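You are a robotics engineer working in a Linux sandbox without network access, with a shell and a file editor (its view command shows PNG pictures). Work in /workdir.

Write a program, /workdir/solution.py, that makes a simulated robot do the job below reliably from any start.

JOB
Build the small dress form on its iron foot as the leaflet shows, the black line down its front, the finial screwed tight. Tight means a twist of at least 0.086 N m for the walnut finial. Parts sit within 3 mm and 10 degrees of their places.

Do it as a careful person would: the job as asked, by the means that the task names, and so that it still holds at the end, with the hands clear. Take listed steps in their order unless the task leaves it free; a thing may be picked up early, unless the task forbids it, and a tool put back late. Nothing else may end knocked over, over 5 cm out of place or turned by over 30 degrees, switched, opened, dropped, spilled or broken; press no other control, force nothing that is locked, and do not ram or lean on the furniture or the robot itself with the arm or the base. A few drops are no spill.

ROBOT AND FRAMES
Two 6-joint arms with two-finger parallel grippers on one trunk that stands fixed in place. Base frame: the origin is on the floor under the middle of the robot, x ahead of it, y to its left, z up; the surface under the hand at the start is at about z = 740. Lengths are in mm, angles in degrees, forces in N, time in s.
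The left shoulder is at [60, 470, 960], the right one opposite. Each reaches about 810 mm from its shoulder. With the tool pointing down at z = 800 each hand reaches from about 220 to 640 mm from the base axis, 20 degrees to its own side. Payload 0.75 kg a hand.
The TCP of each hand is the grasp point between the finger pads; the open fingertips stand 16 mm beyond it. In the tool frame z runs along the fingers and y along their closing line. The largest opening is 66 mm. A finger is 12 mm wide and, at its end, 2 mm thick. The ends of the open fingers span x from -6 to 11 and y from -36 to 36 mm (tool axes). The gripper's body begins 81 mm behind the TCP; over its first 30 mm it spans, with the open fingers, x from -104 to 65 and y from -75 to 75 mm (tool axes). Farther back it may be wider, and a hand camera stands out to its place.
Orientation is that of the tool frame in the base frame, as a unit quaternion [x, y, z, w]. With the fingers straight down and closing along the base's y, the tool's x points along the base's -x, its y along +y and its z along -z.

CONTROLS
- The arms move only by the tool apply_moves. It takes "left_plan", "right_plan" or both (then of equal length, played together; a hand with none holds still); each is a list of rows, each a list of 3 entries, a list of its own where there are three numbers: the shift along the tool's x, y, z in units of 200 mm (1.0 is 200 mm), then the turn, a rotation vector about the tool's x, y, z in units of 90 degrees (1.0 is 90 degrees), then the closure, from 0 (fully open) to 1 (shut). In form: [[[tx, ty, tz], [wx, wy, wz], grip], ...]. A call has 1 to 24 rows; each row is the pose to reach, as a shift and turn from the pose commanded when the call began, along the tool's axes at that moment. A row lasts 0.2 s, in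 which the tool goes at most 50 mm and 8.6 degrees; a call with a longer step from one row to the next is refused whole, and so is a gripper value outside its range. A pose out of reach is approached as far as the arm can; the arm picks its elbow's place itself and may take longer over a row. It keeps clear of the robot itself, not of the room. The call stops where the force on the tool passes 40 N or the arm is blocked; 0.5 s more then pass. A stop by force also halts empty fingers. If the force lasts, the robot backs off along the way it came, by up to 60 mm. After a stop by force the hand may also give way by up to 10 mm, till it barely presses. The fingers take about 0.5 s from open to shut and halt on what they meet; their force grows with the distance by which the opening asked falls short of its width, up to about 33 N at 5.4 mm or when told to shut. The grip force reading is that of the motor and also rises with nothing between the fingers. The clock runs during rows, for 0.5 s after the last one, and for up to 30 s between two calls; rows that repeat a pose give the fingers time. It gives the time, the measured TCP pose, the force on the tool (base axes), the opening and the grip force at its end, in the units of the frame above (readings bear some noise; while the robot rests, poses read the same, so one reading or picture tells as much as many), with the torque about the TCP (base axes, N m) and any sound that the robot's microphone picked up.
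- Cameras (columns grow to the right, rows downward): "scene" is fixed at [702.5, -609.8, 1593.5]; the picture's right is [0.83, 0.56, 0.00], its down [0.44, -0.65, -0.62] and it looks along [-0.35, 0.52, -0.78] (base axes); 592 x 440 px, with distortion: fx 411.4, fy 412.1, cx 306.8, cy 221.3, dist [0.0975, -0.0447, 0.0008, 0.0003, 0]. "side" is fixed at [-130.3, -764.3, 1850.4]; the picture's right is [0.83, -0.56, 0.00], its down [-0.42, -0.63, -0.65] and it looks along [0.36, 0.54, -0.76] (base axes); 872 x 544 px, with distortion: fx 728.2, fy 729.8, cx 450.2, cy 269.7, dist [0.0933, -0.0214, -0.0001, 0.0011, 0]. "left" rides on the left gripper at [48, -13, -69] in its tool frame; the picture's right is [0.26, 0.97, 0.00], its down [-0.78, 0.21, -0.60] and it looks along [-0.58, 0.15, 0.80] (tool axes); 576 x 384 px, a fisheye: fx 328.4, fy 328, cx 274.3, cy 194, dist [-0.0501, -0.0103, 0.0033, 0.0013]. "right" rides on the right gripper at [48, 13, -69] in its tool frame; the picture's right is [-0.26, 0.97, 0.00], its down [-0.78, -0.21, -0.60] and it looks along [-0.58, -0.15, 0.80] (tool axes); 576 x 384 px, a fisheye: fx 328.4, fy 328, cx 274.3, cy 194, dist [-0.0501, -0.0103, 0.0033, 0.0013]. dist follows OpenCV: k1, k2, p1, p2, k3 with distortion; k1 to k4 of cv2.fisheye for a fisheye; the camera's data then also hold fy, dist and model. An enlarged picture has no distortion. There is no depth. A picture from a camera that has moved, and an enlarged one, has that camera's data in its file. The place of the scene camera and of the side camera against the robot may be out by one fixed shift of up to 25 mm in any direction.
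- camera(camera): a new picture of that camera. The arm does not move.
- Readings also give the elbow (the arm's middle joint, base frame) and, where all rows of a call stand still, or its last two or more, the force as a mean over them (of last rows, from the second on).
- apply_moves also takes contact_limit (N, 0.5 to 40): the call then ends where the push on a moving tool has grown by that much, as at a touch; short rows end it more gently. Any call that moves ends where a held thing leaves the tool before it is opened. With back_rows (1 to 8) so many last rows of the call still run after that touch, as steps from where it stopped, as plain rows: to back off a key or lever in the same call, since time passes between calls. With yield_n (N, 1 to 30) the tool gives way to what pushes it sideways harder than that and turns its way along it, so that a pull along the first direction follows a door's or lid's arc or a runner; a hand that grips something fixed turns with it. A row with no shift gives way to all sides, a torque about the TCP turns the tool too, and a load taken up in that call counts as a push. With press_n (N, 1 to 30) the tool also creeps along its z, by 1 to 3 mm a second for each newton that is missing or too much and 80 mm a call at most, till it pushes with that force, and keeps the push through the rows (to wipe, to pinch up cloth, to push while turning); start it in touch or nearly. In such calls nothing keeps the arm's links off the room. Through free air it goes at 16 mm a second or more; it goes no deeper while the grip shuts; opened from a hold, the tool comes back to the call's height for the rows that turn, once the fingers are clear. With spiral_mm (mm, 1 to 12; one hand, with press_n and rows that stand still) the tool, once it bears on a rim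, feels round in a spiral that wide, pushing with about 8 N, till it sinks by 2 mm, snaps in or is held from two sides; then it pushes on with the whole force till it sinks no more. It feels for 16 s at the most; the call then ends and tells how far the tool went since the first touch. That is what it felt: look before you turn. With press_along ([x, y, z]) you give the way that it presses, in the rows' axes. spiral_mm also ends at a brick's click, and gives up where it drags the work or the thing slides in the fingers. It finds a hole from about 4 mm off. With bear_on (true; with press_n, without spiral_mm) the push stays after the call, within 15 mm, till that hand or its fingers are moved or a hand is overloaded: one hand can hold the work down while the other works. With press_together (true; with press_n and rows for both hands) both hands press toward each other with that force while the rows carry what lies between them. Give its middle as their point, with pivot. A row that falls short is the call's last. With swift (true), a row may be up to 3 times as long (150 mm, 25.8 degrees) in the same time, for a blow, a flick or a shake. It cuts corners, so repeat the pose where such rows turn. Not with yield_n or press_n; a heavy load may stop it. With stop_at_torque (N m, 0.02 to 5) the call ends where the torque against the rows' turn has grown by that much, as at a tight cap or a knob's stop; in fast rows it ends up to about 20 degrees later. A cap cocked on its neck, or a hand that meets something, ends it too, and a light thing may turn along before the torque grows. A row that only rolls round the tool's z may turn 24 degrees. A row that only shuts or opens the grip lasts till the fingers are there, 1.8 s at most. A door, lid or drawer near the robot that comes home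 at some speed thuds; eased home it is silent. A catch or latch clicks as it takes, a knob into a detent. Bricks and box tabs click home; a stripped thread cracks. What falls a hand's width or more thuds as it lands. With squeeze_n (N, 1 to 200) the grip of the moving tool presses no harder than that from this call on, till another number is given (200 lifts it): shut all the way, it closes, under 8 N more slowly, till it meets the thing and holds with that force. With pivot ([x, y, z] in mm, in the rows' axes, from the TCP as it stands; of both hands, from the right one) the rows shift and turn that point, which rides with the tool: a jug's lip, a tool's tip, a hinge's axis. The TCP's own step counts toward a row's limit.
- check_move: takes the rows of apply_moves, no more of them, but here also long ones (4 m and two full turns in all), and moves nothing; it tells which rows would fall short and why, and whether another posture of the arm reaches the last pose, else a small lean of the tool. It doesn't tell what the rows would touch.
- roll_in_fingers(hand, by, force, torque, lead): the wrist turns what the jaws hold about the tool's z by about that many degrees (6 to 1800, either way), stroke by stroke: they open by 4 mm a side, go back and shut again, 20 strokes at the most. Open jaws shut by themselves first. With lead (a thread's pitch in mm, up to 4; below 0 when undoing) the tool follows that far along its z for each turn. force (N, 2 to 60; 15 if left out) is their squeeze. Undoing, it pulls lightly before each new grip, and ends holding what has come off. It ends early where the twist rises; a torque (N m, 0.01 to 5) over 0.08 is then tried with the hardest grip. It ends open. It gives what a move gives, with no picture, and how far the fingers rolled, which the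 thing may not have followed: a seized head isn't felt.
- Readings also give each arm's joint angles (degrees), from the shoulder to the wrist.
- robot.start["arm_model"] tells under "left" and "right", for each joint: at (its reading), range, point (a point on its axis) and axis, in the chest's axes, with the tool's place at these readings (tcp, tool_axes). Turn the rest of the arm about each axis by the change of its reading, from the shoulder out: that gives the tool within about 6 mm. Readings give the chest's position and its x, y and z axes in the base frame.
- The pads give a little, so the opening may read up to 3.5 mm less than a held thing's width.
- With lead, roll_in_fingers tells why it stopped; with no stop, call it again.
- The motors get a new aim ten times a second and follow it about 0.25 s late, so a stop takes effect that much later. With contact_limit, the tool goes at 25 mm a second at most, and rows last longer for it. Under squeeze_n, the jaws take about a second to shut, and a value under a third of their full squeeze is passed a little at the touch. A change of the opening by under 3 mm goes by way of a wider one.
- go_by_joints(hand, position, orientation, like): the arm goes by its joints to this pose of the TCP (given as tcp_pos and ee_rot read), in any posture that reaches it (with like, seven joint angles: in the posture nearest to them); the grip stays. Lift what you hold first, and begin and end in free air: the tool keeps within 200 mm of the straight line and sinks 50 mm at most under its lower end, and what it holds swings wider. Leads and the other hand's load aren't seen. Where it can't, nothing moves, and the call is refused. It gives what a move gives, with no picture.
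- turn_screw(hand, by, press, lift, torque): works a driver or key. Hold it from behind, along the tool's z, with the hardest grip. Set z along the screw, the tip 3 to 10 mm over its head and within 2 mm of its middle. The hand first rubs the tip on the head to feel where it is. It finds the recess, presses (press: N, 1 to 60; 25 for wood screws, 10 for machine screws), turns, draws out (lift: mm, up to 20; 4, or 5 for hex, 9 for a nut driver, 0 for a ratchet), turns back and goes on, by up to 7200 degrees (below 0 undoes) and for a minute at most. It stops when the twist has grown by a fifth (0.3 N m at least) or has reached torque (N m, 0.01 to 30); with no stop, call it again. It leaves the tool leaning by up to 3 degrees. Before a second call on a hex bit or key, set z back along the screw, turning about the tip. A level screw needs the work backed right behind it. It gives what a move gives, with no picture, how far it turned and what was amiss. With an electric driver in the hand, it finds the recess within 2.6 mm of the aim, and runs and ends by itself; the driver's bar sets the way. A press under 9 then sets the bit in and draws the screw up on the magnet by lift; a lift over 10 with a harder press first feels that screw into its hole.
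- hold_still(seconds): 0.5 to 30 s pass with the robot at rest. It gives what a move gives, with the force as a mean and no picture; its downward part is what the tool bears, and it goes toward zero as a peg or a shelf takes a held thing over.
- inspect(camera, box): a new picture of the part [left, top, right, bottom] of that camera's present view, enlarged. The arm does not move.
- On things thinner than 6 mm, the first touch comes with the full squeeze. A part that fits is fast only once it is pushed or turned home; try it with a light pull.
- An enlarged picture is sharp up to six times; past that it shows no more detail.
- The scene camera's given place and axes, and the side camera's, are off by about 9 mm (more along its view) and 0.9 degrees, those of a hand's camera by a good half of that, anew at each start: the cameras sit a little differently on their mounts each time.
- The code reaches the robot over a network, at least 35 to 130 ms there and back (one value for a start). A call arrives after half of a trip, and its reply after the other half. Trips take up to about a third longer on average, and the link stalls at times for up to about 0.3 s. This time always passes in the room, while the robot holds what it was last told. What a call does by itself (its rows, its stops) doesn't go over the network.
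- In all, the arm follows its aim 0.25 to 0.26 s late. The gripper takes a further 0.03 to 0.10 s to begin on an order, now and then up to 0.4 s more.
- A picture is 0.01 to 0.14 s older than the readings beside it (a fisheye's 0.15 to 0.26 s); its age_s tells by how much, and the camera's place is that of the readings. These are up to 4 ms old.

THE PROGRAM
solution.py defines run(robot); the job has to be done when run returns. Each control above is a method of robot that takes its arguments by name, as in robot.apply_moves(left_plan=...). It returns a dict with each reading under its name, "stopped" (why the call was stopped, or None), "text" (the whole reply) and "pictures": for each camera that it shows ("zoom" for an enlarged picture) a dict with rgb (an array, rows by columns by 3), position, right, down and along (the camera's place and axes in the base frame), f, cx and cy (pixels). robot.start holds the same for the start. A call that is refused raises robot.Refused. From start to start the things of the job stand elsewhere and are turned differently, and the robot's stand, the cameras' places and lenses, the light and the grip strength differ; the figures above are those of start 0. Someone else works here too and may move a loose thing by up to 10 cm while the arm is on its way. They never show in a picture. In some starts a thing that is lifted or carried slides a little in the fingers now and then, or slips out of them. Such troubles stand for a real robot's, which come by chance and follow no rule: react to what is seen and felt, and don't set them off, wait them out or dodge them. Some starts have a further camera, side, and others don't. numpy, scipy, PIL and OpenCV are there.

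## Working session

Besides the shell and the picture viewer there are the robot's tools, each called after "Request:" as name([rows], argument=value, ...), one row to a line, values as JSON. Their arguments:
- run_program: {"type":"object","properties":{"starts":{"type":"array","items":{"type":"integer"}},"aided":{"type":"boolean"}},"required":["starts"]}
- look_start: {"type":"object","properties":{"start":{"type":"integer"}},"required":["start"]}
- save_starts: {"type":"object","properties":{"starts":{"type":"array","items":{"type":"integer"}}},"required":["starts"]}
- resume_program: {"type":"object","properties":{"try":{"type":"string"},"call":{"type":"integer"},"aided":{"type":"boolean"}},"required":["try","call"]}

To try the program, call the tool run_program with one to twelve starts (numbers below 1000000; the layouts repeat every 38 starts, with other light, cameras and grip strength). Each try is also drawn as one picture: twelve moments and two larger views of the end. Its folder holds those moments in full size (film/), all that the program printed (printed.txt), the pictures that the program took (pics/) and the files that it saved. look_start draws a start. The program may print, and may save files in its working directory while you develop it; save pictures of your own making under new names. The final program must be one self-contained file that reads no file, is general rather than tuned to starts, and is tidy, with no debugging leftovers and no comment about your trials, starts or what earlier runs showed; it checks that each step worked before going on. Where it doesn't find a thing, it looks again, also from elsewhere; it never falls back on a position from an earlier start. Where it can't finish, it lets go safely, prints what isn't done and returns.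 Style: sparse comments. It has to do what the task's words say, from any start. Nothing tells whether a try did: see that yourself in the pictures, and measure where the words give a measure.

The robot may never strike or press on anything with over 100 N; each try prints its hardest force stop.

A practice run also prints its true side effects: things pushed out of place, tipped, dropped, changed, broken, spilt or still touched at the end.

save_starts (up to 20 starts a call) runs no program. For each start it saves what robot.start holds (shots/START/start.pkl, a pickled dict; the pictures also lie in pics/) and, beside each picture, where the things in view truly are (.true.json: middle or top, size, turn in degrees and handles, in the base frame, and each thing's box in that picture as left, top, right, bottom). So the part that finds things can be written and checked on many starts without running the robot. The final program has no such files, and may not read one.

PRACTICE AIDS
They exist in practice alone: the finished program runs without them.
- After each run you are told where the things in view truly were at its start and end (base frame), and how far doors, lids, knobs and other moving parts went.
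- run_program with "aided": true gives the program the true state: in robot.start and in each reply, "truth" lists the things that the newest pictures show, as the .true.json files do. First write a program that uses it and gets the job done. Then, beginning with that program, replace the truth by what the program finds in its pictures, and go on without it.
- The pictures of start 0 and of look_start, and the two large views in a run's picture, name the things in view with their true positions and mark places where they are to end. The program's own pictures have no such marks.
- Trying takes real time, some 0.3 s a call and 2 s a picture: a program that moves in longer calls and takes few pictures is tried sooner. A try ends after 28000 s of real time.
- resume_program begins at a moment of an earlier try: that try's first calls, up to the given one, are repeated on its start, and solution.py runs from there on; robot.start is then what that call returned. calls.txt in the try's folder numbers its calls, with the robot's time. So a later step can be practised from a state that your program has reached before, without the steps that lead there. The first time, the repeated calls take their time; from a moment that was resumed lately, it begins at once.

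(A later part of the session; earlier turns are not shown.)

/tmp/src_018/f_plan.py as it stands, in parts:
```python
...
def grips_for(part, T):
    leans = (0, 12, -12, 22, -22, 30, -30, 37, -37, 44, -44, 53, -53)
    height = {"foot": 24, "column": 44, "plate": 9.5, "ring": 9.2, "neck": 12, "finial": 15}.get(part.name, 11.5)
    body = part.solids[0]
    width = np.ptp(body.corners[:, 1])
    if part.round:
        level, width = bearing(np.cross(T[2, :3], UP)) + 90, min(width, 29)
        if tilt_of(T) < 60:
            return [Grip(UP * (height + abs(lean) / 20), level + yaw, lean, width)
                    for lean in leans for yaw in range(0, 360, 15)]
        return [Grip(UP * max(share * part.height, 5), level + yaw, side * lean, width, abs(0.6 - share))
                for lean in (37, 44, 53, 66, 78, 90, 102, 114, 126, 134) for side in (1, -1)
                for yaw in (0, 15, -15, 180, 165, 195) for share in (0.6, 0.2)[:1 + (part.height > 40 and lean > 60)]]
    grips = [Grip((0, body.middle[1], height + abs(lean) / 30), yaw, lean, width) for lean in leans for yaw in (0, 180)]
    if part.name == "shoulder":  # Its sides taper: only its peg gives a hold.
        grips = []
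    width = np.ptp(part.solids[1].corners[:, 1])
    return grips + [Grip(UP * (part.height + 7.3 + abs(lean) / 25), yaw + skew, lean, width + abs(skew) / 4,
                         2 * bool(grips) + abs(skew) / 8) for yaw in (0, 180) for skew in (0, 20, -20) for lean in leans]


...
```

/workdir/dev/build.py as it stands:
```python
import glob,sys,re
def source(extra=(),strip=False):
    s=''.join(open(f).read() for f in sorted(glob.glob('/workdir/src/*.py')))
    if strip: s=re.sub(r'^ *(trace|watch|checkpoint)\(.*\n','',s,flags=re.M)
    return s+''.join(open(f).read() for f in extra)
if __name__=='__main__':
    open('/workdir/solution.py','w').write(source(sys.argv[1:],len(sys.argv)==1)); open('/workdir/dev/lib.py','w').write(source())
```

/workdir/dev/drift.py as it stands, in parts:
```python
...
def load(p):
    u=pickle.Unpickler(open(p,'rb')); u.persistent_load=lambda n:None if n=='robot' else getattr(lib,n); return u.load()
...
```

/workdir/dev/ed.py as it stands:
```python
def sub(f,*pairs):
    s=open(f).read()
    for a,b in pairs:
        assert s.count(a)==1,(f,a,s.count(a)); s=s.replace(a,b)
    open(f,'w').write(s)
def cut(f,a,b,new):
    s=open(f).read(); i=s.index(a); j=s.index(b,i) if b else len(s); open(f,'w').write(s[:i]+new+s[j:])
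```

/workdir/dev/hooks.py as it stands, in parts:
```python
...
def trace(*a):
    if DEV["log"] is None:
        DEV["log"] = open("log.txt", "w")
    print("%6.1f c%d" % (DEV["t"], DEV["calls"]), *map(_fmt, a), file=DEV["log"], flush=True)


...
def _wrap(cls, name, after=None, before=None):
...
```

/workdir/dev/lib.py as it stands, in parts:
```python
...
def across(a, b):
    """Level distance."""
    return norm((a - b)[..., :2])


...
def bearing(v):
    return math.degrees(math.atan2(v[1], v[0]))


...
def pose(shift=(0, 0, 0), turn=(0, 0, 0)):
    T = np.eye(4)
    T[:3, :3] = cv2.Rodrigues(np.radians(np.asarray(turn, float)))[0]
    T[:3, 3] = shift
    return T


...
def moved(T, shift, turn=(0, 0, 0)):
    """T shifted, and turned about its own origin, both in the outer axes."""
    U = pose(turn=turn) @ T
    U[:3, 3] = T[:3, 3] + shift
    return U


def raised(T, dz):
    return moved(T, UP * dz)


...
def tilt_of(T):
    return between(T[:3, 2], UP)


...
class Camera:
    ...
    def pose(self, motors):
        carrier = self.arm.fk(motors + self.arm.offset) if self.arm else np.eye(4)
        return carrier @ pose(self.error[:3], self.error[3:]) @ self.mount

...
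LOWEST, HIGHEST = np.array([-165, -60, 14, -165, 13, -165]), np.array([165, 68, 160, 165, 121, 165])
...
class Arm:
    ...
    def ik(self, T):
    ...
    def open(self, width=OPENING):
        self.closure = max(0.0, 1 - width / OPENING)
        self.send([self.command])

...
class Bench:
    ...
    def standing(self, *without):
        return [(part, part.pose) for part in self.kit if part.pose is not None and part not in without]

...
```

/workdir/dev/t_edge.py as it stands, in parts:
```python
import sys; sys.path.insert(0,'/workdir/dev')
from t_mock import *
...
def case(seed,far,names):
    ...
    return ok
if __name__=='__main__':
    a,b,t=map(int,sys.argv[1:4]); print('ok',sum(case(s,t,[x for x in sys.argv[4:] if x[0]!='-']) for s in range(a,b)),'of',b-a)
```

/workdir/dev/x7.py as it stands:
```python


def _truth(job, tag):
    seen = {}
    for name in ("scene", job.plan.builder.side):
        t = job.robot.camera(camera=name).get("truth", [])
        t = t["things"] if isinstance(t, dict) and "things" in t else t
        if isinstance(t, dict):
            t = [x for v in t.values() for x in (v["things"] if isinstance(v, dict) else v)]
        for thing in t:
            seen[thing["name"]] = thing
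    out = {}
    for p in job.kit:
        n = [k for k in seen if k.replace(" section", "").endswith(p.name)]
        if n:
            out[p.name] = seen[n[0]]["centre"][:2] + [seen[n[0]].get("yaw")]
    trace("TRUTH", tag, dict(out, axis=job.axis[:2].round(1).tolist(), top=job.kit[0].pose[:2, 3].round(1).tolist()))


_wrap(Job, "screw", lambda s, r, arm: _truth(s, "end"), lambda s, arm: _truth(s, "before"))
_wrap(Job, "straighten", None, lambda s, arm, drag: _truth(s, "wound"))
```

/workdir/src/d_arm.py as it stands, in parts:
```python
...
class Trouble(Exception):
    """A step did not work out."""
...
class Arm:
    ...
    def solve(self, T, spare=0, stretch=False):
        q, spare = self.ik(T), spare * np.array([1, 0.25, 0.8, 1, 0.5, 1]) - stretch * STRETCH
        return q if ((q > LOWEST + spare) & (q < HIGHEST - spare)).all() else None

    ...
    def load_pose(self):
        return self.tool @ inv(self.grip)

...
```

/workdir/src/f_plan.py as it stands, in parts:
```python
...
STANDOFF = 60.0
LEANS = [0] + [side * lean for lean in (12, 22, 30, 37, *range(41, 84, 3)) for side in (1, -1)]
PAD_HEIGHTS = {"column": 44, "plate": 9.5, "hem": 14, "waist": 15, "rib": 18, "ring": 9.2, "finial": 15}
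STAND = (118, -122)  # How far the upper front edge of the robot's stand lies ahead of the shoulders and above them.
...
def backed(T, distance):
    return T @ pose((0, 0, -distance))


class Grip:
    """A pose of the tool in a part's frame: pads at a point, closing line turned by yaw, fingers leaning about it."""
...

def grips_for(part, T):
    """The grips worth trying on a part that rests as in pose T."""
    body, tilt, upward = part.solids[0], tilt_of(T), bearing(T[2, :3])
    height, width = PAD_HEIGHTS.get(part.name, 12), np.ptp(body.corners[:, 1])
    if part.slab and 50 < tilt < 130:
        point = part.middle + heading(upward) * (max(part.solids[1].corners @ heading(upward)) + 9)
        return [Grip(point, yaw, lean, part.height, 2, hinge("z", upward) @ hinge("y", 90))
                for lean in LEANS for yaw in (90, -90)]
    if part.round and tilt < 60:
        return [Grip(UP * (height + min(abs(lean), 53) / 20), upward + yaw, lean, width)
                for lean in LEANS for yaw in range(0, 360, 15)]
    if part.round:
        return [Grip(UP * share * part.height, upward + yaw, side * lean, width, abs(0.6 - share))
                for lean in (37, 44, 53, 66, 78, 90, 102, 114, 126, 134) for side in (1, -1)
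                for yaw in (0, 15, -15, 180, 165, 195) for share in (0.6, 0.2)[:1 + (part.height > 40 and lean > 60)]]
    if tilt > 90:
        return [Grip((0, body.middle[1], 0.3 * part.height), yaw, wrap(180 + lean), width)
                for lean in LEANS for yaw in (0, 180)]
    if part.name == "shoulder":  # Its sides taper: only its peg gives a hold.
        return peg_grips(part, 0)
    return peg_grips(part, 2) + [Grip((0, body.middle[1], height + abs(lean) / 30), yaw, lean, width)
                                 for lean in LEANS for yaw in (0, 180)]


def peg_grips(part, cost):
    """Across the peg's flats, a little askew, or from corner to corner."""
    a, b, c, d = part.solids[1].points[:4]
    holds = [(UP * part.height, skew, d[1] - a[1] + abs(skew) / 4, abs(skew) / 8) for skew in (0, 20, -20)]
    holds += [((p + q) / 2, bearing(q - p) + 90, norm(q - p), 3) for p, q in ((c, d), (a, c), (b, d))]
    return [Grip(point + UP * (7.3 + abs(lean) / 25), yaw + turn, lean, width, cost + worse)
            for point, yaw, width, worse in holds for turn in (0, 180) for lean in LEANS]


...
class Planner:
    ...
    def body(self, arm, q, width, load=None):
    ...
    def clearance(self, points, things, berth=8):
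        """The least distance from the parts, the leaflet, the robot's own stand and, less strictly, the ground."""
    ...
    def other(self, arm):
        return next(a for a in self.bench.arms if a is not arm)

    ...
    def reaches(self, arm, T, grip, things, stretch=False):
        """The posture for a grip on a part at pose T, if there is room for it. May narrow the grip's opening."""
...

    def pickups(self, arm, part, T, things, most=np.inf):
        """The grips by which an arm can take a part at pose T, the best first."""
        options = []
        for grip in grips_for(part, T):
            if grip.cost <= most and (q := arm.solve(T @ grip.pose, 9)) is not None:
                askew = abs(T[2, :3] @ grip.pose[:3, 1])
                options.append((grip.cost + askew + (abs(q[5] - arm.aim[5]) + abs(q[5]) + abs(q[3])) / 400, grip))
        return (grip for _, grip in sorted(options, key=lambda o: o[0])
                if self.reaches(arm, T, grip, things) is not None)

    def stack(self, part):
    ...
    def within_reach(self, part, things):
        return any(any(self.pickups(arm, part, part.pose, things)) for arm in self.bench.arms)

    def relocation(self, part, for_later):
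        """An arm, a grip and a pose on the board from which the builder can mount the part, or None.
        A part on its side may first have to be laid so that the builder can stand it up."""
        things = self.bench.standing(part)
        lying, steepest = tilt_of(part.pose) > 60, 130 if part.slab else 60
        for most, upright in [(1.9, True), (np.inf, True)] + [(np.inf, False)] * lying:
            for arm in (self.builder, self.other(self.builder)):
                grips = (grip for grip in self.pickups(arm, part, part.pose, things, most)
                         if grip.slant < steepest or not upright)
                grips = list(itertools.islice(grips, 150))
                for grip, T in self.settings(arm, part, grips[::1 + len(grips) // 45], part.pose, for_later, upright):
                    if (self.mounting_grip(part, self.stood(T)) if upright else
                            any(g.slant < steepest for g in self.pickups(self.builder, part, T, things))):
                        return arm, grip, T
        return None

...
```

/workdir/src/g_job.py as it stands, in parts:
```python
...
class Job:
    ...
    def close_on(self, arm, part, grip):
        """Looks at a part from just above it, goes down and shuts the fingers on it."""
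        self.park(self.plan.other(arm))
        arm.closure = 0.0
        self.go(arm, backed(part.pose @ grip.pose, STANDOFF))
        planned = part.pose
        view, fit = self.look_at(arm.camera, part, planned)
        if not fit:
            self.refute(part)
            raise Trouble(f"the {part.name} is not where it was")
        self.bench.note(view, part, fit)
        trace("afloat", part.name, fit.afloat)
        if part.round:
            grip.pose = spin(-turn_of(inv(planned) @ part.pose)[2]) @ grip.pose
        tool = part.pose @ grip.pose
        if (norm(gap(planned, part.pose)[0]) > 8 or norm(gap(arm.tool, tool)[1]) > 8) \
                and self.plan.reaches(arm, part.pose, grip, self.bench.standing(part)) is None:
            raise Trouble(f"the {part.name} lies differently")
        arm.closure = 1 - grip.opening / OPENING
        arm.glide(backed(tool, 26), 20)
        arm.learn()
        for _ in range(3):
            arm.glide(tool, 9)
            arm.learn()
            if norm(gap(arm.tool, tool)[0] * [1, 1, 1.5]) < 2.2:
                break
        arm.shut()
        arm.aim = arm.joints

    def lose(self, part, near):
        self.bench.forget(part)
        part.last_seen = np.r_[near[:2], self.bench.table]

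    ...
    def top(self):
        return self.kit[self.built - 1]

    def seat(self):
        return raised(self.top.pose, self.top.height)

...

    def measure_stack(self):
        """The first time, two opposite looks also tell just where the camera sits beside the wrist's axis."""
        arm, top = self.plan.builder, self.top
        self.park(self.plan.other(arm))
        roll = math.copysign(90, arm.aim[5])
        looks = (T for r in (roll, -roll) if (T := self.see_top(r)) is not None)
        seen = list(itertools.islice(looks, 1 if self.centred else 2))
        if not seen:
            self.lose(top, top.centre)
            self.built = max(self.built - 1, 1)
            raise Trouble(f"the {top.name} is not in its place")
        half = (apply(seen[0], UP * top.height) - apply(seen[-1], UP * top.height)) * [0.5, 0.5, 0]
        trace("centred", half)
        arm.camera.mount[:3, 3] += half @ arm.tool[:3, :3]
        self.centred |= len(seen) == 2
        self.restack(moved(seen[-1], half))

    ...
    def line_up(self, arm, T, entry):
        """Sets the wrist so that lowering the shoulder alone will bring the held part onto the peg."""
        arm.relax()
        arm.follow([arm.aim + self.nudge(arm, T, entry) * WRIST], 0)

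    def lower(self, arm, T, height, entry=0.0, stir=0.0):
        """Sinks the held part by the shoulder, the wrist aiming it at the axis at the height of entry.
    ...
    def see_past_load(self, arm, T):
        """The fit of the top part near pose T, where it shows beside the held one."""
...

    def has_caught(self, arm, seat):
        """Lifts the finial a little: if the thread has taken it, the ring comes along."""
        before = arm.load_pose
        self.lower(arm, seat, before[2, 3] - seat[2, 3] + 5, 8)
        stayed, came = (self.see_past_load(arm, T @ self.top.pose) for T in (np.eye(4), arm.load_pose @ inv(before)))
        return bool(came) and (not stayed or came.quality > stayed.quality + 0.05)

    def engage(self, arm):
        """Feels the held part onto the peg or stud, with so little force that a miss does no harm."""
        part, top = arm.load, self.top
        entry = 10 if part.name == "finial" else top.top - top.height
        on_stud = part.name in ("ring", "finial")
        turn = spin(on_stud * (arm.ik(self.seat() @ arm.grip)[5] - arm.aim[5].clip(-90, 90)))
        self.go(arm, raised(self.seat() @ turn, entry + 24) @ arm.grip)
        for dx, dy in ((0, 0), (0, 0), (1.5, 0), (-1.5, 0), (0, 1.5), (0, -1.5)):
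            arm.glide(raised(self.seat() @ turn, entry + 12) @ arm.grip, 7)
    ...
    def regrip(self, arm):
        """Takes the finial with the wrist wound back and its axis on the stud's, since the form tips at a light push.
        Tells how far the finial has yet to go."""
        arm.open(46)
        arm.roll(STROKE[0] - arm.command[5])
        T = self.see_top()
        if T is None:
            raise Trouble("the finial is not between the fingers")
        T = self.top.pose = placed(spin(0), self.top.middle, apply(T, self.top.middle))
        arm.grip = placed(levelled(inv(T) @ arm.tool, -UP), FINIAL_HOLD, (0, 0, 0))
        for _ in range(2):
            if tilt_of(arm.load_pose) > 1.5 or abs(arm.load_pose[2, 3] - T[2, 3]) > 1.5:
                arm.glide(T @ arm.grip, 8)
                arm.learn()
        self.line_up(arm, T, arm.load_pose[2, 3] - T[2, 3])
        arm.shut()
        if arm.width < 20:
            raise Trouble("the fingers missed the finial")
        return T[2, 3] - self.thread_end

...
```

```bash
cd /workdir && python3 - <<'EOF'
import sys; sys.path.insert(0,'dev')
from ed import *
sub('src/f_plan.py',
('''LEANS = [0] + [side * lean for lean in (12, 22, 30, 37, *range(41, 84, 3)) for side in (1, -1)]
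''','''LEANS, ALL_LEANS = (0, 12, -12, 22, -22, 30, -30, 37, -37, 44, -44, 53, -53), range(-84, 85, 3)
'''),
('def grips_for(part, T):','def grips_for(part, T, leans):'),
('for lean in LEANS for yaw in (90, -90)','for lean in leans for yaw in (90, -90)'),
('for lean in LEANS for yaw in range(0, 360, 15)','for lean in leans for yaw in range(0, 360, 15)'),
('''                for lean in LEANS for yaw in (0, 180)]
    if''','''                for lean in leans for yaw in (0, 180)]
    if'''),
('''        return peg_grips(part, 0)
    return peg_grips(part, 2) + [Grip((0, body.middle[1], height + abs(lean) / 30), yaw, lean, width)
                                 for lean in LEANS for yaw in (0, 180)]
''','''        return peg_grips(part, leans, 0)
    return peg_grips(part, leans, 2) + [Grip((0, body.middle[1], height + abs(lean) / 30), yaw, lean, width)
                                        for lean in leans for yaw in (0, 180)]
'''),
('def peg_grips(part, cost):','def peg_grips(part, leans, cost):'),
('for turn in (0, 180) for lean in LEANS]','for turn in (0, 180) for lean in leans]'),
('''    def pickups(self, arm, part, T, things, most=np.inf):
        """The grips by which an arm can take a part at pose T, the best first."""
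        options = []
        for grip in grips_for(part, T):
            if grip.cost <= most and (q := arm.solve(T @ grip.pose, 9)) is not None:
                askew = abs(T[2, :3] @ grip.pose[:3, 1])
                options.append((grip.cost + askew + (abs(q[5] - arm.aim[5]) + abs(q[5]) + abs(q[3])) / 400, grip))
        return (grip for _, grip in sorted(options, key=lambda o: o[0])
                if self.reaches(arm, T, grip, things) is not None)
''','''    def pickups(self, arm, part, T, things, most=np.inf, stretch=False):
        """The grips by which an arm can take a part at pose T, the best first."""
        options = []
        for grip in grips_for(part, T, ALL_LEANS if stretch else LEANS):
            if grip.cost <= most and (q := arm.solve(T @ grip.pose, 9, stretch)) is not None:
                awkward = abs(T[2, :3] @ grip.pose[:3, 1]) + max(q[1] - HIGHEST[1], 0)
                options.append((grip.cost + awkward + (abs(q[5] - arm.aim[5]) + abs(q[5]) + abs(q[3])) / 400, grip))
        return (grip for _, grip in sorted(options, key=lambda o: o[0])
                if self.reaches(arm, T, grip, things, stretch) is not None)
'''),
('''        return any(any(self.pickups(arm, part, part.pose, things)) for arm in self.bench.arms)
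''','''        return any(any(self.pickups(arm, part, part.pose, things, stretch=stretch))
                   for stretch in (False, True) for arm in self.bench.arms)
'''),
('''        for most, upright in [(1.9, True), (np.inf, True)] + [(np.inf, False)] * lying:
            for arm in (self.builder, self.other(self.builder)):
                grips = (grip for grip in self.pickups(arm, part, part.pose, things, most)
''','''        ways = [(1.9, True), (np.inf, True)] + [(np.inf, False)] * lying
        for stretch, (most, upright) in itertools.product((False, True), ways):
            for arm in (self.builder, self.other(self.builder)):
                grips = (grip for grip in self.pickups(arm, part, part.pose, things, most, stretch)
'''))
sub('src/g_job.py',('''self.bench.standing(part)) is None:
            raise Trouble(f"the {part.name} lies differently")''','''self.bench.standing(part), stretch=True) is None:
            raise Trouble(f"the {part.name} lies differently")'''))
EOF
python3 dev/build.py dev/hooks.py
(timeout 560 python3 dev/t_edge.py 0 150 0 > /tmp/a.txt 2>&1 &  timeout 560 python3 dev/t_edge.py 1000 1100 1 > /tmp/b.txt 2>&1; wait); cat /tmp/a.txt /tmp/b.txt | sed 's/no arm can bring the \(.*\) within reach/NR/'
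```

```text
5 shoulder side 0 tilt 9 [648. -61. 745.] site 260 reach [716, 792] NR
29 finial side 1 tilt 91 [279.  13. 753.] site 281 reach [507, 529] NR
86 finial side 0 tilt 91 [644. -80. 753.] site 245 reach [702, 802] NR
ok 147 of 150
1005 waist side 0 tilt 14 [634.  -1. 747.] site 287 reach [741, 742] NR
1007 column side 0 tilt 91 [650.   6. 755.] site 299 reach [750, 758] NR
1012 shoulder side 0 tilt 9 [640. -11. 746.] site 310 reach [739, 752] NR
1013 plate side 0 tilt 12 [637.   0. 747.] site 305 reach [744, 744] NR
1016 bust side 0 tilt 11 [637. -17. 747.] site 285 reach [732, 754] NR
1017 finial side 0 tilt 0 [640.  69. 740.] site 253 reach [704, 792] NR
1020 ring side 0 tilt 18 [640. -59. 745.] site 260 reach [710, 785] NR
1025 shoulder side 0 tilt 11 [648.  -1. 745.] site 298 reach [752, 753] NR
1026 bust side 0 tilt 10 [643. -14. 746.] site 289 reach [740, 758] NR
1029 rib side 0 tilt 10 [647.  41. 745.] site 275 reach [727, 778] NR
1042 neck side 0 tilt 91 [603. -41. 754.] site 236 reach [691, 744] NR
1043 shoulder side 0 tilt 10 [641. -14. 746.] site 309 reach [756, 738] NR
1046 column side 0 tilt 91 [643.  22. 755.] site 317 reach [762, 735] NR
1049 finial side 0 tilt 0 [642.  39. 740.] site 273 reach [724, 772] NR
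1056 shoulder side 0 tilt 15 [636.  -2. 746.] site 296 reach [742, 745] NR
1058 finial side 0 tilt 0 [630.   3. 740.] site 286 reach [736, 740] NR
1061 finial side 0 tilt 91 [593. -27. 753.] site 239 reach [692, 728] NR
1066 finial side 0 tilt 91 [637. -74. 753.] site 243 reach [700, 793] NR
1067 column side 0 tilt 91 [641. -54. 755.] site 339 reach [782, 714] NR
1072 neck side 0 tilt 91 [660.  58. 754.] site 377 reach [799, 727] NR
1079 plate side 0 tilt 11 [636. -39. 746.] site 327 reach [768, 718] NR
1080 bust side 0 tilt 11 [639.  -1. 747.] site 297 reach [745, 746] NR
1083 rib side 0 tilt 12 [639. -19. 746.] site 311 reach [757, 733] NR
1089 hem side 0 tilt 13 [628.   4. 749.] site 290 reach [734, 739] NR
1092 finial side 0 tilt 0 [643. -17. 740.] site 306 reach [737, 759] NR
1095 column side 0 tilt 91 [643.  31. 755.] site 278 reach [729, 768] NR
ok 74 of 100
```

```bash
cd /workdir && cat > /tmp/diag.py <<'EOF'
import sys; sys.path.insert(0,'/workdir/dev')
from t_edge import *
import collections
def diag(self,part,for_later):
    things=self.bench.standing(part); T=part.pose
    print('==',part.name,T[:3,3].round(),'tilt',round(tilt_of(T)),'axis bearing',round(bearing(T[:3,2])))
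    for arm in self.bench.arms:
        c=collections.Counter(); cl=[]
        for g in grips_for(part,T,ALL_LEANS):
            tool=T@g.pose
            q=arm.solve(tool,9,True)
            if q is None: c['ik']+=1; continue
            if tool[2,2]>=-.5: c['flat']+=1; continue
            ab=arm.solve(backed(tool,60),4)
            if ab is None: c['above']+=1; cl.append(('ab',arm.ik(backed(tool,60)).round().tolist())); continue
            a=self.clearance(self.body(arm,ab,66),things,self.berth); b=self.clearance(self.body(arm,q,min(g.opening,g.width+8)),things,self.berth)
            c['ok' if a>8 and b>2.9 else 'clear']+=1; cl.append((g.lean,round(g.slant),round(a,1),round(b,1)))
        print(arm.side,arm is self.builder,dict(c),str(cl[:8]).replace('np.float64',''))
    raise KeyboardInterrupt
lib.Planner.relocation=diag
for s in (5,29,86,1017,1020,1049,1079,1042,1061,1029):
    try: case(s,s>=1000,[])
    except KeyboardInterrupt: pass
EOF
python3 /tmp/diag.py | cut -c1-420
```

```text
(no output)
```

```bash
cd /workdir && sed -i 's/^import collections/import collections,functools; print=functools.partial(print,file=sys.__stdout__)/' /tmp/diag.py && python3 /tmp/diag.py | cut -c1-420
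```

```text
== shoulder [648. -61. 745.] tilt 10 axis bearing 0
left False {'ik': 684} []
right True {'ik': 643, 'flat': 22, 'clear': 19} [(-63, 63, (-6.9), (-27.8)), (-60, 60, (-9.3), (-25.9)), (-57, 57, (-11.6), (-28.6)), (-54, 54, (-13.6), (-31.3)), (57, 57, (-11.5), (-29.8)), (60, 60, (-10.2), (-27.1)), (63, 63, (-7.8), (-26.8)), (-69, 69, (-14.0), (-34.9))]
== finial [279.  13. 753.] tilt 92 axis bearing 94
left True {'ik': 88, 'clear': 30, 'above': 2} [(37, 37, (9.1), (-25.3)), (37, 37, (1.8), (-31.3)), (-37, 37, (22.7), (-5.0)), (44, 44, (11.6), (-6.8)), (44, 44, (16.3), (-13.4)), (-44, 44, (11.9), (-2.0)), (-44, 44, (28.0), (-4.4)), (53, 53, (13.7), (-1.8))]
right False {'ik': 93, 'above': 1, 'clear': 26} [('ab', [69.0, 74.0, 11.0, -6.0, 108.0, -26.0]), (78, 78, (8.8), (-5.1)), (-78, 78, (35.3), (1.2)), (90, 90, (36.5), (-0.0)), (90, 90, (9.2), (-4.3)), (90, 90, (48.7), (1.2)), (-90, 90, (36.7), (-0.0)), (-90, 90, (48.7), (1.2))]
== finial [644. -80. 753.] tilt 92 axis bearing 53
left False {'ik': 120} []
right True {'ik': 118, 'clear': 2} [(134, 134, (-34.6), (-40.2)), (-134, 134, (-34.4), (-39.7))]
== finial [640.  69. 740.] tilt 0 axis bearing 0
left True {'ik': 1273, 'flat': 36, 'clear': 58, 'above': 1} [(-60, 60, (-12.3), (-42.3)), (-60, 60, (-26.8), (-42.3)), (-60, 60, (-34.9), (-42.3)), (-60, 60, (-12.3), (-42.3)), (-57, 57, (-2.0), (-34.7)), (-57, 57, (-26.8), (-35.1)), (-57, 57, (-38.2), (-36.1)), (-57, 57, (-2.0), (-34.7))]
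right False {'ik': 1368} []
== ring [640. -59. 745.] tilt 19 axis bearing 0
left False {'ik': 1368} []
right True {'ik': 1325, 'flat': 14, 'clear': 27, 'above': 2} [(-75, 75, (-24.4), (-38.9)), (-72, 72, (-27.2), (-33.5)), (-72, 72, (-37.9), (-45.9)), (-69, 69, (-34.4), (-38.0)), (-69, 69, (-40.1), (-38.3)), (-66, 66, (-36.1), (-41.6)), (-66, 66, (-32.7), (-36.9)), (-63, 63, (-32.5), (-38.5))]
== finial [642.  39. 740.] tilt 0 axis bearing 0
left True {'ik': 1341, 'flat': 12, 'clear': 10, 'above': 5} [(-60, 60, (-40.3), (-42.3)), (-57, 57, (-40.9), (-41.8)), (-54, 54, (-39.7), (-37.6)), ('ab', [-40.0, 52.0, 73.0, 67.0, 11.0, 105.0]), (-51, 51, (-38.5), (-34.6)), ('ab', [-40.0, 52.0, 70.0, 44.0, 14.0, 128.0]), (-45, 45, (-22.2), (-23.8)), (45, 45, (-34.6), (-37.8))]
right False {'ik': 1368} []
== plate [636. -39. 746.] tilt 12 axis bearing 0
left True {'ik': 798} []
right False {'ik': 793, 'clear': 2, 'above': 1, 'flat': 2} [(51, 51, (29.3), (0.4)), (54, 54, (27.1), (-1.7)), ('ab', [33.0, 51.0, 71.0, 40.0, 14.0, -38.0])]
== neck [603. -41. 754.] tilt 92 axis bearing 54
left False {'ik': 120} []
right True {'ik': 116, 'clear': 3, 'above': 1} [(126, 126, (-38.2), (-35.8)), (134, 134, (-28.1), (-32.6)), ('ab', [39.0, 49.0, 74.0, -0.0, 13.0, -21.0]), (-134, 134, (-26.9), (-33.8))]
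== finial [593. -27. 753.] tilt 92 axis bearing 9
left False {'ik': 120} []
right True {'ik': 116, 'clear': 4} [(126, 126, (-33.9), (-32.5)), (-126, 126, (-32.8), (-32.5)), (134, 134, (-18.4), (-28.1)), (-134, 134, (-15.7), (-26.3))]
== rib [647.  41. 745.] tilt 11 axis bearing 0
left True {'ik': 785, 'clear': 4, 'above': 3, 'flat': 6} [(54, 54, (-1.6), (-25.2)), (57, 57, (-10.7), (-25.8)), ('ab', [-39.0, 51.0, 69.0, 42.0, 13.0, -55.0]), ('ab', [-39.0, 51.0, 72.0, 68.0, 10.0, -80.0]), ('ab', [-39.0, 51.0, 70.0, 46.0, 12.0, 122.0]), (-57, 57, (-12.0), (-26.7)), (-54, 54, (-5.1), (-25.3))]
right False {'ik': 798} []
```

```bash
cd /workdir && python3 - <<'EOF'
import sys; sys.path.insert(0,'dev')
from ed import *
cut('src/g_job.py','    def has_caught(','    def engage(','''    def has_caught(self, arm, seat):
        """Lifts the finial a little and sways it: if the thread has taken it, the ring comes along."""
        height = self.lower(arm, seat, arm.load_pose[2, 3] - seat[2, 3] + 4, 8)
        side, places = arm.tool[:3, 1], []
        for sway in (-2.5, 2.5):
            self.line_up(arm, moved(seat, side * sway), height)
            if fit := self.see_past_load(arm, raised(self.top.pose, 1)):
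                places.append(side @ (fit.pose - 0.6 * arm.load_pose)[:3, 3])
        trace("caught?", np.diff(places))
        return len(places) == 2 and places[1] > places[0]

''')
sub('src/g_job.py',('''        if arm.width < 20:
            raise Trouble("the fingers missed the finial")
''','''        if arm.width < 20:
            self.miss_top()
'''),
('''        if not seen:
            self.lose(top, top.centre)
            self.built = max(self.built - 1, 1)
            raise Trouble(f"the {top.name} is not in its place")
''','''        if not seen:
            self.miss_top()
'''),
('''    def measure_stack(self):
''','''    def miss_top(self):
        top, self.built = self.top, max(self.built - 1, 1)
        self.lose(top, top.centre)
        raise Trouble(f"the {top.name} is not in its place")

    def measure_stack(self):
'''))
EOF
cat > dev/x9.py <<'EOF'


def _things(job, names):
    seen = {}
    for name in names:
        t = job.robot.camera(camera=name).get("truth", [])
        t = t["things"] if isinstance(t, dict) and "things" in t else t
        if isinstance(t, dict):
            t = [x for v in t.values() for x in (v["things"] if isinstance(v, dict) else v)]
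        for thing in t:
            seen[thing["name"]] = thing
    return seen


def _fin(job, r, arm, *a, **k):
    if arm.load and arm.load.name == "finial":
        seen = _things(job, [arm.side])
        trace("FIN", arm.load_pose[:3, 3], "ring", job.top.pose[:3, 3], "w", arm.width,
              [(n[-6:], t["centre"], t.get("tilt")) for n, t in seen.items() if n.endswith(("finial", "ring"))])


for _n in ("lower", "line_up", "pick"):
    _wrap(Job, _n, _fin)
EOF
python3 dev/build.py dev/hooks.py dev/x7.py dev/x9.py
```

```text
(no output)
```

Request:
run_program(starts=[20,27], aided=true)

```text
start 20: the program ran to its end; ended at 707 s after 441 calls; force stops 0; side effects: none; picture: runs/028_start20/film.png
truly, at the start (base frame, mm): black iron foot middle [522.0, -10.0, 763.0], turned -90.0 degrees; walnut column middle [527.0, 306.0, 781.0], turned -21.0 degrees; walnut hem plate middle [610.0, 190.0, 760.0], turned 38.0 degrees; linen hem section middle [364.0, -320.0, 765.0], turned -90.0 degrees; linen hip section middle [464.0, 180.0, 765.0], turned -90.0 degrees; linen belly section middle [567.0, -261.0, 765.0], turned -143.0 degrees; linen waist section middle [410.0, 376.0, 765.0], turned 45.0 degrees; linen rib section middle [462.0, -413.0, 763.0], turned -165.0 degrees; linen bust section middle [364.0, 127.0, 765.0], turned 22.0 degrees; linen shoulder section middle [452.0, -152.0, 765.0], turned -4.0 degrees; linen neck middle [647.0, -99.0, 760.0], turned 118.0 degrees; silver neck ring middle [633.0, -19.0, 751.0], turned 12.0 degrees; walnut finial middle [333.0, 33.0, 761.0], turned -25.0 degrees; dress form work board middle [462.0, -10.0, 744.0], turned -90.0 degrees
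truly, at the end (base frame, mm): black iron foot middle [427.0, -207.0, 763.0], turned -92.0 degrees; walnut column middle [427.0, -207.0, 801.0], turned -91.0 degrees; walnut hem plate middle [429.0, -207.0, 835.0], turned -92.0 degrees; linen hem section middle [429.0, -208.0, 853.0], turned -92.0 degrees; linen hip section middle [429.0, -208.0, 877.0], turned -92.0 degrees; linen belly section middle [427.0, -207.0, 901.0], turned -92.0 degrees; linen waist section middle [426.0, -207.0, 925.0], turned -91.0 degrees; linen rib section middle [423.0, -207.0, 949.0], turned -91.0 degrees; linen bust section middle [423.0, -207.0, 973.0], turned -91.0 degrees; linen shoulder section middle [426.0, -207.0, 997.0], turned -91.0 degrees; linen neck middle [428.0, -207.0, 1024.0], turned -90.0 degrees; silver neck ring middle [634.0, -19.0, 751.0], turned 12.0 degrees; walnut finial middle [333.0, 33.0, 761.0], turned -25.0 degrees
Setback: no arm can bring the ring within reach.
Setback: no arm can bring the ring within reach.
Setback: no arm can bring the ring within reach.
Setback: no arm can bring the ring within reach.
Setback: no arm can bring the ring within reach.
Setback: no arm can bring the ring within reach.
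Setback: no arm can bring the ring within reach.
Setback: no arm can bring the ring within reach.
Setback: no arm can bring the ring within reach.
Setback: no arm can bring the ring within reach.
Setback: no arm can bring the ring within reach.
Setback: no arm can bring the ring within reach.
Setback: no arm can bring the ring within reach.
Not done: the ring is not on, the finial is not on (no arm can bring the ring within reach).

start 27: the program ran to its end; ended at 774 s after 542 calls; force stops 0; side effects: none; picture: runs/028_start27/film.png
truly, at the start (base frame, mm): black iron foot middle [578.0, 100.0, 763.0], turned -113.0 degrees; walnut column middle [332.0, 274.0, 781.0], turned -99.0 degrees; walnut hem plate middle [603.0, 380.0, 760.0], turned -1.0 degrees; linen hem section middle [486.0, -315.0, 763.0], turned -133.0 degrees; linen hip section middle [464.0, 280.0, 765.0], turned -90.0 degrees; linen belly section middle [376.0, 41.0, 765.0], turned -86.0 degrees; linen waist section middle [395.0, 366.0, 765.0], turned 5.0 degrees; linen rib section middle [334.0, -135.0, 765.0], turned 1.0 degrees; linen bust section middle [367.0, 446.0, 765.0], turned 171.0 degrees; linen shoulder section middle [481.0, -66.0, 765.0], turned 99.0 degrees; linen neck middle [621.0, -29.0, 769.0], turned 69.0 degrees; silver neck ring middle [379.0, -308.0, 751.0], turned 90.0 degrees; walnut finial middle [414.0, 127.0, 761.0], turned -148.0 degrees; dress form work board middle [462.0, 90.0, 744.0], turned -90.0 degrees
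truly, at the end (base frame, mm): black iron foot middle [447.0, 245.0, 763.0], turned -114.0 degrees; walnut column middle [447.0, 245.0, 801.0], turned -114.0 degrees; walnut hem plate middle [449.0, 244.0, 835.0], turned -112.0 degrees; linen hem section middle [449.0, 244.0, 853.0], turned -113.0 degrees; linen hip section middle [450.0, 244.0, 877.0], turned -114.0 degrees; linen belly section middle [449.0, 244.0, 901.0], turned -113.0 degrees; linen waist section middle [448.0, 245.0, 925.0], turned -113.0 degrees; linen rib section middle [445.0, 247.0, 949.0], turned -112.0 degrees; linen bust section middle [444.0, 247.0, 973.0], turned -112.0 degrees; linen shoulder section middle [447.0, 246.0, 997.0], turned -113.0 degrees; linen neck middle [449.0, 245.0, 1024.0], turned -113.0 degrees; silver neck ring middle [448.0, 245.0, 1029.0], turned -92.0 degrees; walnut finial middle [449.0, 245.0, 1047.0], turned -158.0 degrees
Setback: the hem is not where it was.
The dress form is built and its finial is tight.
```

```bash
cd /workdir; grep -n "ring\|site\| cal \|leaflet\|board" runs/028_start20/log.txt | cut -c1-200 | head -24; echo; sed -n '/TAKE finial/,$p' runs/028_start27/log.txt | grep -v twist | cut -c1-260 | head -60
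```

```text
3:  40.8 c25 cal left [-1.2 -0.2 -0.2  3.4 -0.8 -2. ] [-0.   0.1 -0.  -0.1 -0.2 -0. ] 742.0
4:  40.8 c25 cal right [-1.   0.  -0.6  2.1  1.   0.7] [0.  0.1 0.  0.1 0.2 0. ] 742.0
16:  40.8 c25   ring [635.7 -16.4 748.7] -0.8 27.6
18:  40.8 c25   board [465.1  -8.7 750.9] -0.2 0.0
19:  40.8 c25   leaflet [690.4 103.7 742.1] -2.4 0.0
20:  40.8 c25 site right [ 433.3 -203.5  750.9] [405.  -28.8 750.9]
206: 595.8 c392 look 64 right ring q0.96 s1.00 [-3.1 -4.4  0.2] [-0.2  0.4  1.5]
208: 595.8 c392 TROUBLE no arm can bring the ring within reach
211: 604.8 c396 look 66 right ring q0.95 s1.00 [0.1 0.3 0.9] [-0.1  0.  -0.3]
213: 604.8 c396 TROUBLE no arm can bring the ring within reach
216: 613.8 c400 look 68 right ring q0.95 s1.00 [-1.6  0.9  0.1] [0.3 0.2 0.1]
218: 613.8 c400 TROUBLE no arm can bring the ring within reach
221: 622.5 c404 look 70 right ring q0.95 s1.00 [ 1.2 -1.1  0.8] [-0.8 -0.3 -1.1]
223: 622.5 c404 TROUBLE no arm can bring the ring within reach
226: 631.6 c408 look 72 right ring q0.95 s1.00 [-0.5 -0.5  0.9] [0.1 0.  0.2]
228: 631.6 c408 TROUBLE no arm can bring the ring within reach
231: 640.2 c412 look 74 right ring q0.95 s1.00 [-0.4 -0.4  0.5] [-0.   0.1  0.2]
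233: 640.2 c412 TROUBLE no arm can bring the ring within reach
236: 649.1 c416 look 76 right ring q0.95 s1.00 [-0.1 -0.1  0.2] [ 0.2 -0.1  0.3]
238: 649.1 c416 TROUBLE no arm can bring the ring within reach
241: 657.9 c420 look 78 right ring q0.95 s1.00 [-0.5  0.1  0.4] [0.1 0.2 0.1]
243: 657.9 c420 TROUBLE no arm can bring the ring within reach
246: 667.0 c424 look 80 right ring q0.95 s1.00 [ 0.1 -0.3  1.2] [ 0.2 -0.1  0.3]
248: 667.0 c424 TROUBLE no arm can bring the ring within reach

 579.1 c396 == TAKE finial left grip(z16 y-123 l-22 o49) [418.5 130.1 748.5]
 585.8 c399 look 67 left finial q0.85 s1.00 [ 0.9  0.  -0.3] [-0.5 -2.6  0.9]
 585.8 c399 afloat finial -0.4
 591.2 c404 closed w 24.8 [ 0.2 -0.2  0.5] [-0.1 -0.1 -0.1]
 592.2 c406 FIN [416.8 132.9 784.2] ring [ 452.4  248.  1025.5] w 24.8 [('k ring', [450.0, 245.0, 1029.0], 0), ('finial', [412.0, 130.0, 799.0], 0)]
 592.2 c406 put [426.3  69.7 748.8] 0.0
 593.7 c408 look 68 left finial q0.77 s0.55 [-0.2  0.2  1.3] [-0.  0. -0.]
 600.1 c413 == TAKE finial left grip(z15 y-65 l0 o49) [426.3  69.7 748.8]
 602.9 c415 look 69 left finial q0.85 s1.00 [2.3 0.1 0.1] [-0.8 -3.3  0.6]
 602.9 c415 afloat finial 0.4
 609.1 c420 closed w 24.4 [-2.   1.3 -2.5] [ 0.5  0.1 -0.2]
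 610.0 c422 FIN [422.9  72.3 784.1] ring [ 452.4  248.  1025.5] w 24.4 [('k ring', [450.0, 245.0, 1029.0], 0), ('finial', [417.0, 70.0, 798.0], 1)]
 615.1 c425 look 70 left finial q0.63 s0.57 [-0.3  0.   0.9] [ 0. -0.  0.]
 615.1 c426 look 71 left ring q0.96 s0.68 [-0.2  0.3 -0. ] [ 0.1 -0.1  0. ]
 617.5 c429 FIN [ 452.   249.2 1046.2] ring [ 452.2  248.3 1025.5] w 24.4 [('k ring', [450.0, 245.0, 1029.0], 0), ('finial', [449.0, 247.0, 1059.0], 1)]
 619.9 c430 lower 5 0 [-0.  -0.7  6.5] [ 0.2  0.5 -0.2]
 619.9 c431 FIN [ 452.2  247.6 1041.9] ring [ 452.2  248.3 1025.5] w 24.4 [('k ring', [450.0, 246.0, 1029.0], 1), ('finial', [450.0, 245.0, 1054.0], 0)]
 619.9 c432 look 72 left finial q0.64 s0.57 [-0.2  0.1  0.3] [ 0. -0.  0.]
 619.9 c432 engaged? [-0.2 -0.5  6.8] [ 0.2  0.5 -0.2]
 622.7 c433 lower 3 0.0 [ 0.2 -0.4  5.5] [ 0.4  0.8 -0.2]
 622.7 c434 FIN [ 452.5  247.9 1041. ] ring [ 452.2  248.3 1025.5] w 24.2 [('k ring', [450.0, 246.0, 1029.0], 0), ('finial', [450.0, 245.0, 1053.0], 0)]
 625.2 c438 TRUTH before {'foot': [447.0, 245.0, -113.0], 'column': [447.0, 245.0, -115.0], 'plate': [449.0, 244.0, -119.0], 'hem': [449.0, 244.0, -118.0], 'hip': [449.0, 244.0, -118.0], 'belly': [448.0, 245.0, -120.0], 'waist': [447.0, 246.0, -122.0], 'rib': 
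 630.9 c443 look 73 left finial q0.80 s1.00 [-0.6  0.5 -0.4] [-0.8 -1.7 -3.1]
 644.7 c453 look 74 left finial q0.87 s1.00 [-0.5  0.  -1.4] [-0.7  0.2  0.1]
 658.3 c463 look 75 left finial q0.88 s1.00 [ 1.1 -0.1 -0.4] [ 0.7 -0.5  0.3]
 671.0 c472 look 76 left finial q0.86 s1.00 [-0.   0.2 -0.9] [-1.3 -0.2 -0.1]
 683.6 c481 look 77 left finial q0.88 s1.00 [-1.5  0.7 -0.9] [0.7 0.3 0.4]
 696.3 c491 look 78 left finial q0.79 s0.99 [ 0.8 -0.7 -0.7] [-1.  -0.1 -0.2]
 717.7 c500 look 79 left finial q0.88 s1.00 [-0.8  0.1 -1.3] [-0.5  0.4  0.4]
 740.5 c510 look 80 left finial q0.82 s1.00 [ 0.8 -0.1 -0.1] [ 0.6 -0.6 -0.7]
 748.0 c513 STOPPED apply_moves stopped in row 14 (left hand): the torque grew by the amount asked; the commanded pose is now the measured one
 754.7 c524 TRUTH wound {'foot': [447.0, 245.0, -114.0], 'column': [447.0, 245.0, -120.0], 'plate': [448.0, 245.0, -127.0], 'hem': [449.0, 244.0, -129.0], 'hip': [449.0, 244.0, -131.0], 'belly': [448.0, 245.0, -134.0], 'waist': [447.0, 247.0, -137.0], 'rib': [
 754.7 c525 look 81 left shoulder q0.50 s0.30 [-1.8  0.9 -0.2] [-0.5 -0.1 -1.1]
 754.7 c525 shoulders None
 754.7 c525 askew [-0.4  0.7  0. ] -31.1
 766.9 c534 look 82 left shoulder q0.64 s0.33 [-0.2 -0.6 -0.3] [-0.4 -0.1  0.3]
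 766.9 c534 shoulders None
 766.9 c534 askew [ 1.2 -0.8  0. ] 0.3
 771.3 c539 look 83 left finial q0.88 s1.00 [ 0.2 -1.2 -1.4] [ 0.9 -0.9  0.9]
 771.3 c539 final [ 0.6 -0.6 -1.9]
 771.3 c541 TRUTH end {'foot': [447.0, 245.0, -114.0], 'column': [447.0, 245.0, -114.0], 'plate': [449.0, 244.0, -112.0], 'hem': [449.0, 244.0, -113.0], 'hip': [450.0, 244.0, -114.0], 'belly': [449.0, 244.0, -113.0], 'waist': [448.0, 245.0, -113.0], 'rib': [44
 774.1 c542 END cpu 37 wall 1227
```

```bash
cd /workdir && ls runs/028_start20/state | head -4; cat > /tmp/d2.py <<'EOF'
import sys,glob,collections; sys.path.insert(0,'/workdir/dev')
import lib,pickle
from lib import *
np.set_printoptions(precision=1,suppress=True,linewidth=200)
lib.trace=lambda *a:None
def restore(path):
    u=pickle.Unpickler(open(path,'rb')); u.persistent_load=lambda n:None if n=='robot' else getattr(lib,n); return u.load()
if __name__=='__main__':
  fs=sorted(glob.glob('/workdir/runs/028_start20/state/*'))
  for f in (fs[1],fs[-2]):
    j=restore(f); self=j.plan; part=j.kit[11]
    things=self.bench.standing(part); T=part.pose
    print('==',f[-14:],part.name,T[:3,3].round(),'tilt',round(tilt_of(T)),'axis bearing',round(bearing(T[:3,2])),[(p.name,U[:3,3].round()) for p,U in things if across(U[:3,3],T[:3,3])<150])
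    for arm in self.bench.arms:
        c=collections.Counter(); cl=[]; qs=[]
        for g in grips_for(part,T,ALL_LEANS):
            tool=T@g.pose
            q=arm.solve(tool,9,True)
            p=arm.ik(tool)
            if p[2]>15: qs.append((p[1].round(1),p.round().tolist(),g.lean))
            if q is None: c['ik']+=1; continue
            if tool[2,2]>=-.5: c['flat']+=1; continue
            ab=arm.solve(backed(tool,60),4)
            if ab is None: c['above']+=1; cl.append(('ab',arm.ik(backed(tool,60)).round().tolist())); continue
            a=self.clearance(self.body(arm,ab,66),things,self.berth); b=self.clearance(self.body(arm,q,min(g.opening,g.width+8)),things,self.berth)
            c['ok' if a>8 and b>2.9 else 'clear']+=1; cl.append((g.lean,round(g.slant),round(a,1),round(b,1),q.round().tolist()))
        print(arm.side,arm is self.builder,dict(c),str(cl[:8]).replace('np.float64',''))
        print('   ',str(sorted(qs)[:8]).replace('np.float64',''))
EOF
python3 /tmp/d2.py
```

```text
0000_step.pkl
0038_step.pkl
0052_step.pkl
0064_step.pkl
== /0038_step.pkl ring [636. -16. 749.] tilt 28 axis bearing -2 [('foot', array([526.,  -9., 751.])), ('neck', array([650., -99., 742.]))]
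left False {'ik': 1368} []
    [((73.4), [-41.0, 73.0, 42.0, 41.0, 5.0, 122.0], -84), ((73.5), [-41.0, 74.0, 41.0, 34.0, 6.0, -51.0], 84), ((73.7), [-41.0, 74.0, 39.0, 14.0, 9.0, 149.0], -81), ((74.1), [-40.0, 74.0, 38.0, 12.0, 11.0, -29.0], 81), ((74.6), [-40.0, 75.0, 36.0, 4.0, 15.0, 159.0], -78), ((75.1), [-40.0, 75.0, 34.0, 4.0, 16.0, -21.0], 78), ((75.3), [-36.0, 75.0, 41.0, -93.0, 16.0, -101.0], -84), ((75.4), [-36.0, 75.0, 40.0, -89.0, 16.0, 76.0], 84)]
right True {'ik': 1364, 'flat': 2, 'clear': 2} [(-78, 78, (-13.3), (-43.5), [34.0, 69.0, 51.0, 84.0, 15.0, 110.0]), (78, 78, (11.4), (-11.8), [34.0, 69.0, 50.0, 80.0, 15.0, -66.0])]
    [((67.8), [39.0, 68.0, 51.0, -54.0, 6.0, 73.0], 81), ((67.8), [39.0, 68.0, 52.0, -63.0, 6.0, -98.0], -81), ((67.8), [40.0, 68.0, 53.0, -102.0, 6.0, 121.0], 84), ((67.9), [39.0, 68.0, 50.0, -26.0, 8.0, -135.0], -78), ((67.9), [40.0, 68.0, 54.0, -109.0, 7.0, -52.0], -84), ((68.1), [39.0, 68.0, 49.0, -23.0, 9.0, 41.0], 78), ((68.4), [39.0, 68.0, 47.0, -11.0, 13.0, -151.0], -75), ((68.7), [39.0, 69.0, 46.0, -9.0, 14.0, 28.0], 75)]
== /0436_step.pkl ring [633. -20. 749.] tilt 28 axis bearing -1 []
left False {'ik': 1368} []
    [((73.7), [-42.0, 74.0, 41.0, 48.0, 7.0, 113.0], -84), ((73.9), [-42.0, 74.0, 40.0, 42.0, 8.0, -61.0], 84), ((74.1), [-42.0, 74.0, 38.0, 23.0, 11.0, 139.0], -81), ((74.4), [-41.0, 74.0, 37.0, 20.0, 12.0, -39.0], 81), ((74.9), [-37.0, 75.0, 41.0, -91.0, 13.0, 76.0], 84), ((74.9), [-37.0, 75.0, 42.0, -95.0, 13.0, -100.0], -84), ((75.0), [-41.0, 75.0, 35.0, 11.0, 16.0, 151.0], -78), ((75.2), [-36.0, 75.0, 39.0, -74.0, 15.0, -120.0], -81)]
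right True {'ik': 1359, 'flat': 4, 'clear': 4, 'above': 1} [(-78, 78, (-12.8), (-42.7), [33.0, 68.0, 52.0, 85.0, 17.0, 108.0]), (-75, 75, (-14.8), (-35.3), [33.0, 69.0, 49.0, 69.0, 19.0, 124.0]), ('ab', [37.0, 53.0, 68.0, 5.0, 10.0, 13.0]), (75, 75, (-14.7), (-15.8), [33.0, 69.0, 48.0, 66.0, 20.0, -53.0]), (78, 78, (-15.7), (-14.5), [33.0, 69.0, 51.0, 81.0, 17.0, -69.0])]
    [((66.6), [39.0, 67.0, 53.0, -48.0, 4.0, 65.0], 81), ((66.6), [39.0, 67.0, 54.0, -61.0, 3.0, -101.0], -81), ((66.6), [39.0, 67.0, 55.0, -120.0, 5.0, 138.0], 84), ((66.7), [38.0, 67.0, 52.0, -14.0, 7.0, -148.0], -78), ((66.7), [39.0, 67.0, 56.0, -127.0, 5.0, -34.0], -84), ((66.9), [38.0, 67.0, 51.0, -12.0, 8.0, 29.0], 78), ((67.2), [38.0, 67.0, 49.0, -2.0, 12.0, -160.0], -75), ((67.5), [38.0, 67.0, 48.0, -2.0, 13.0, 19.0], 75)]
```

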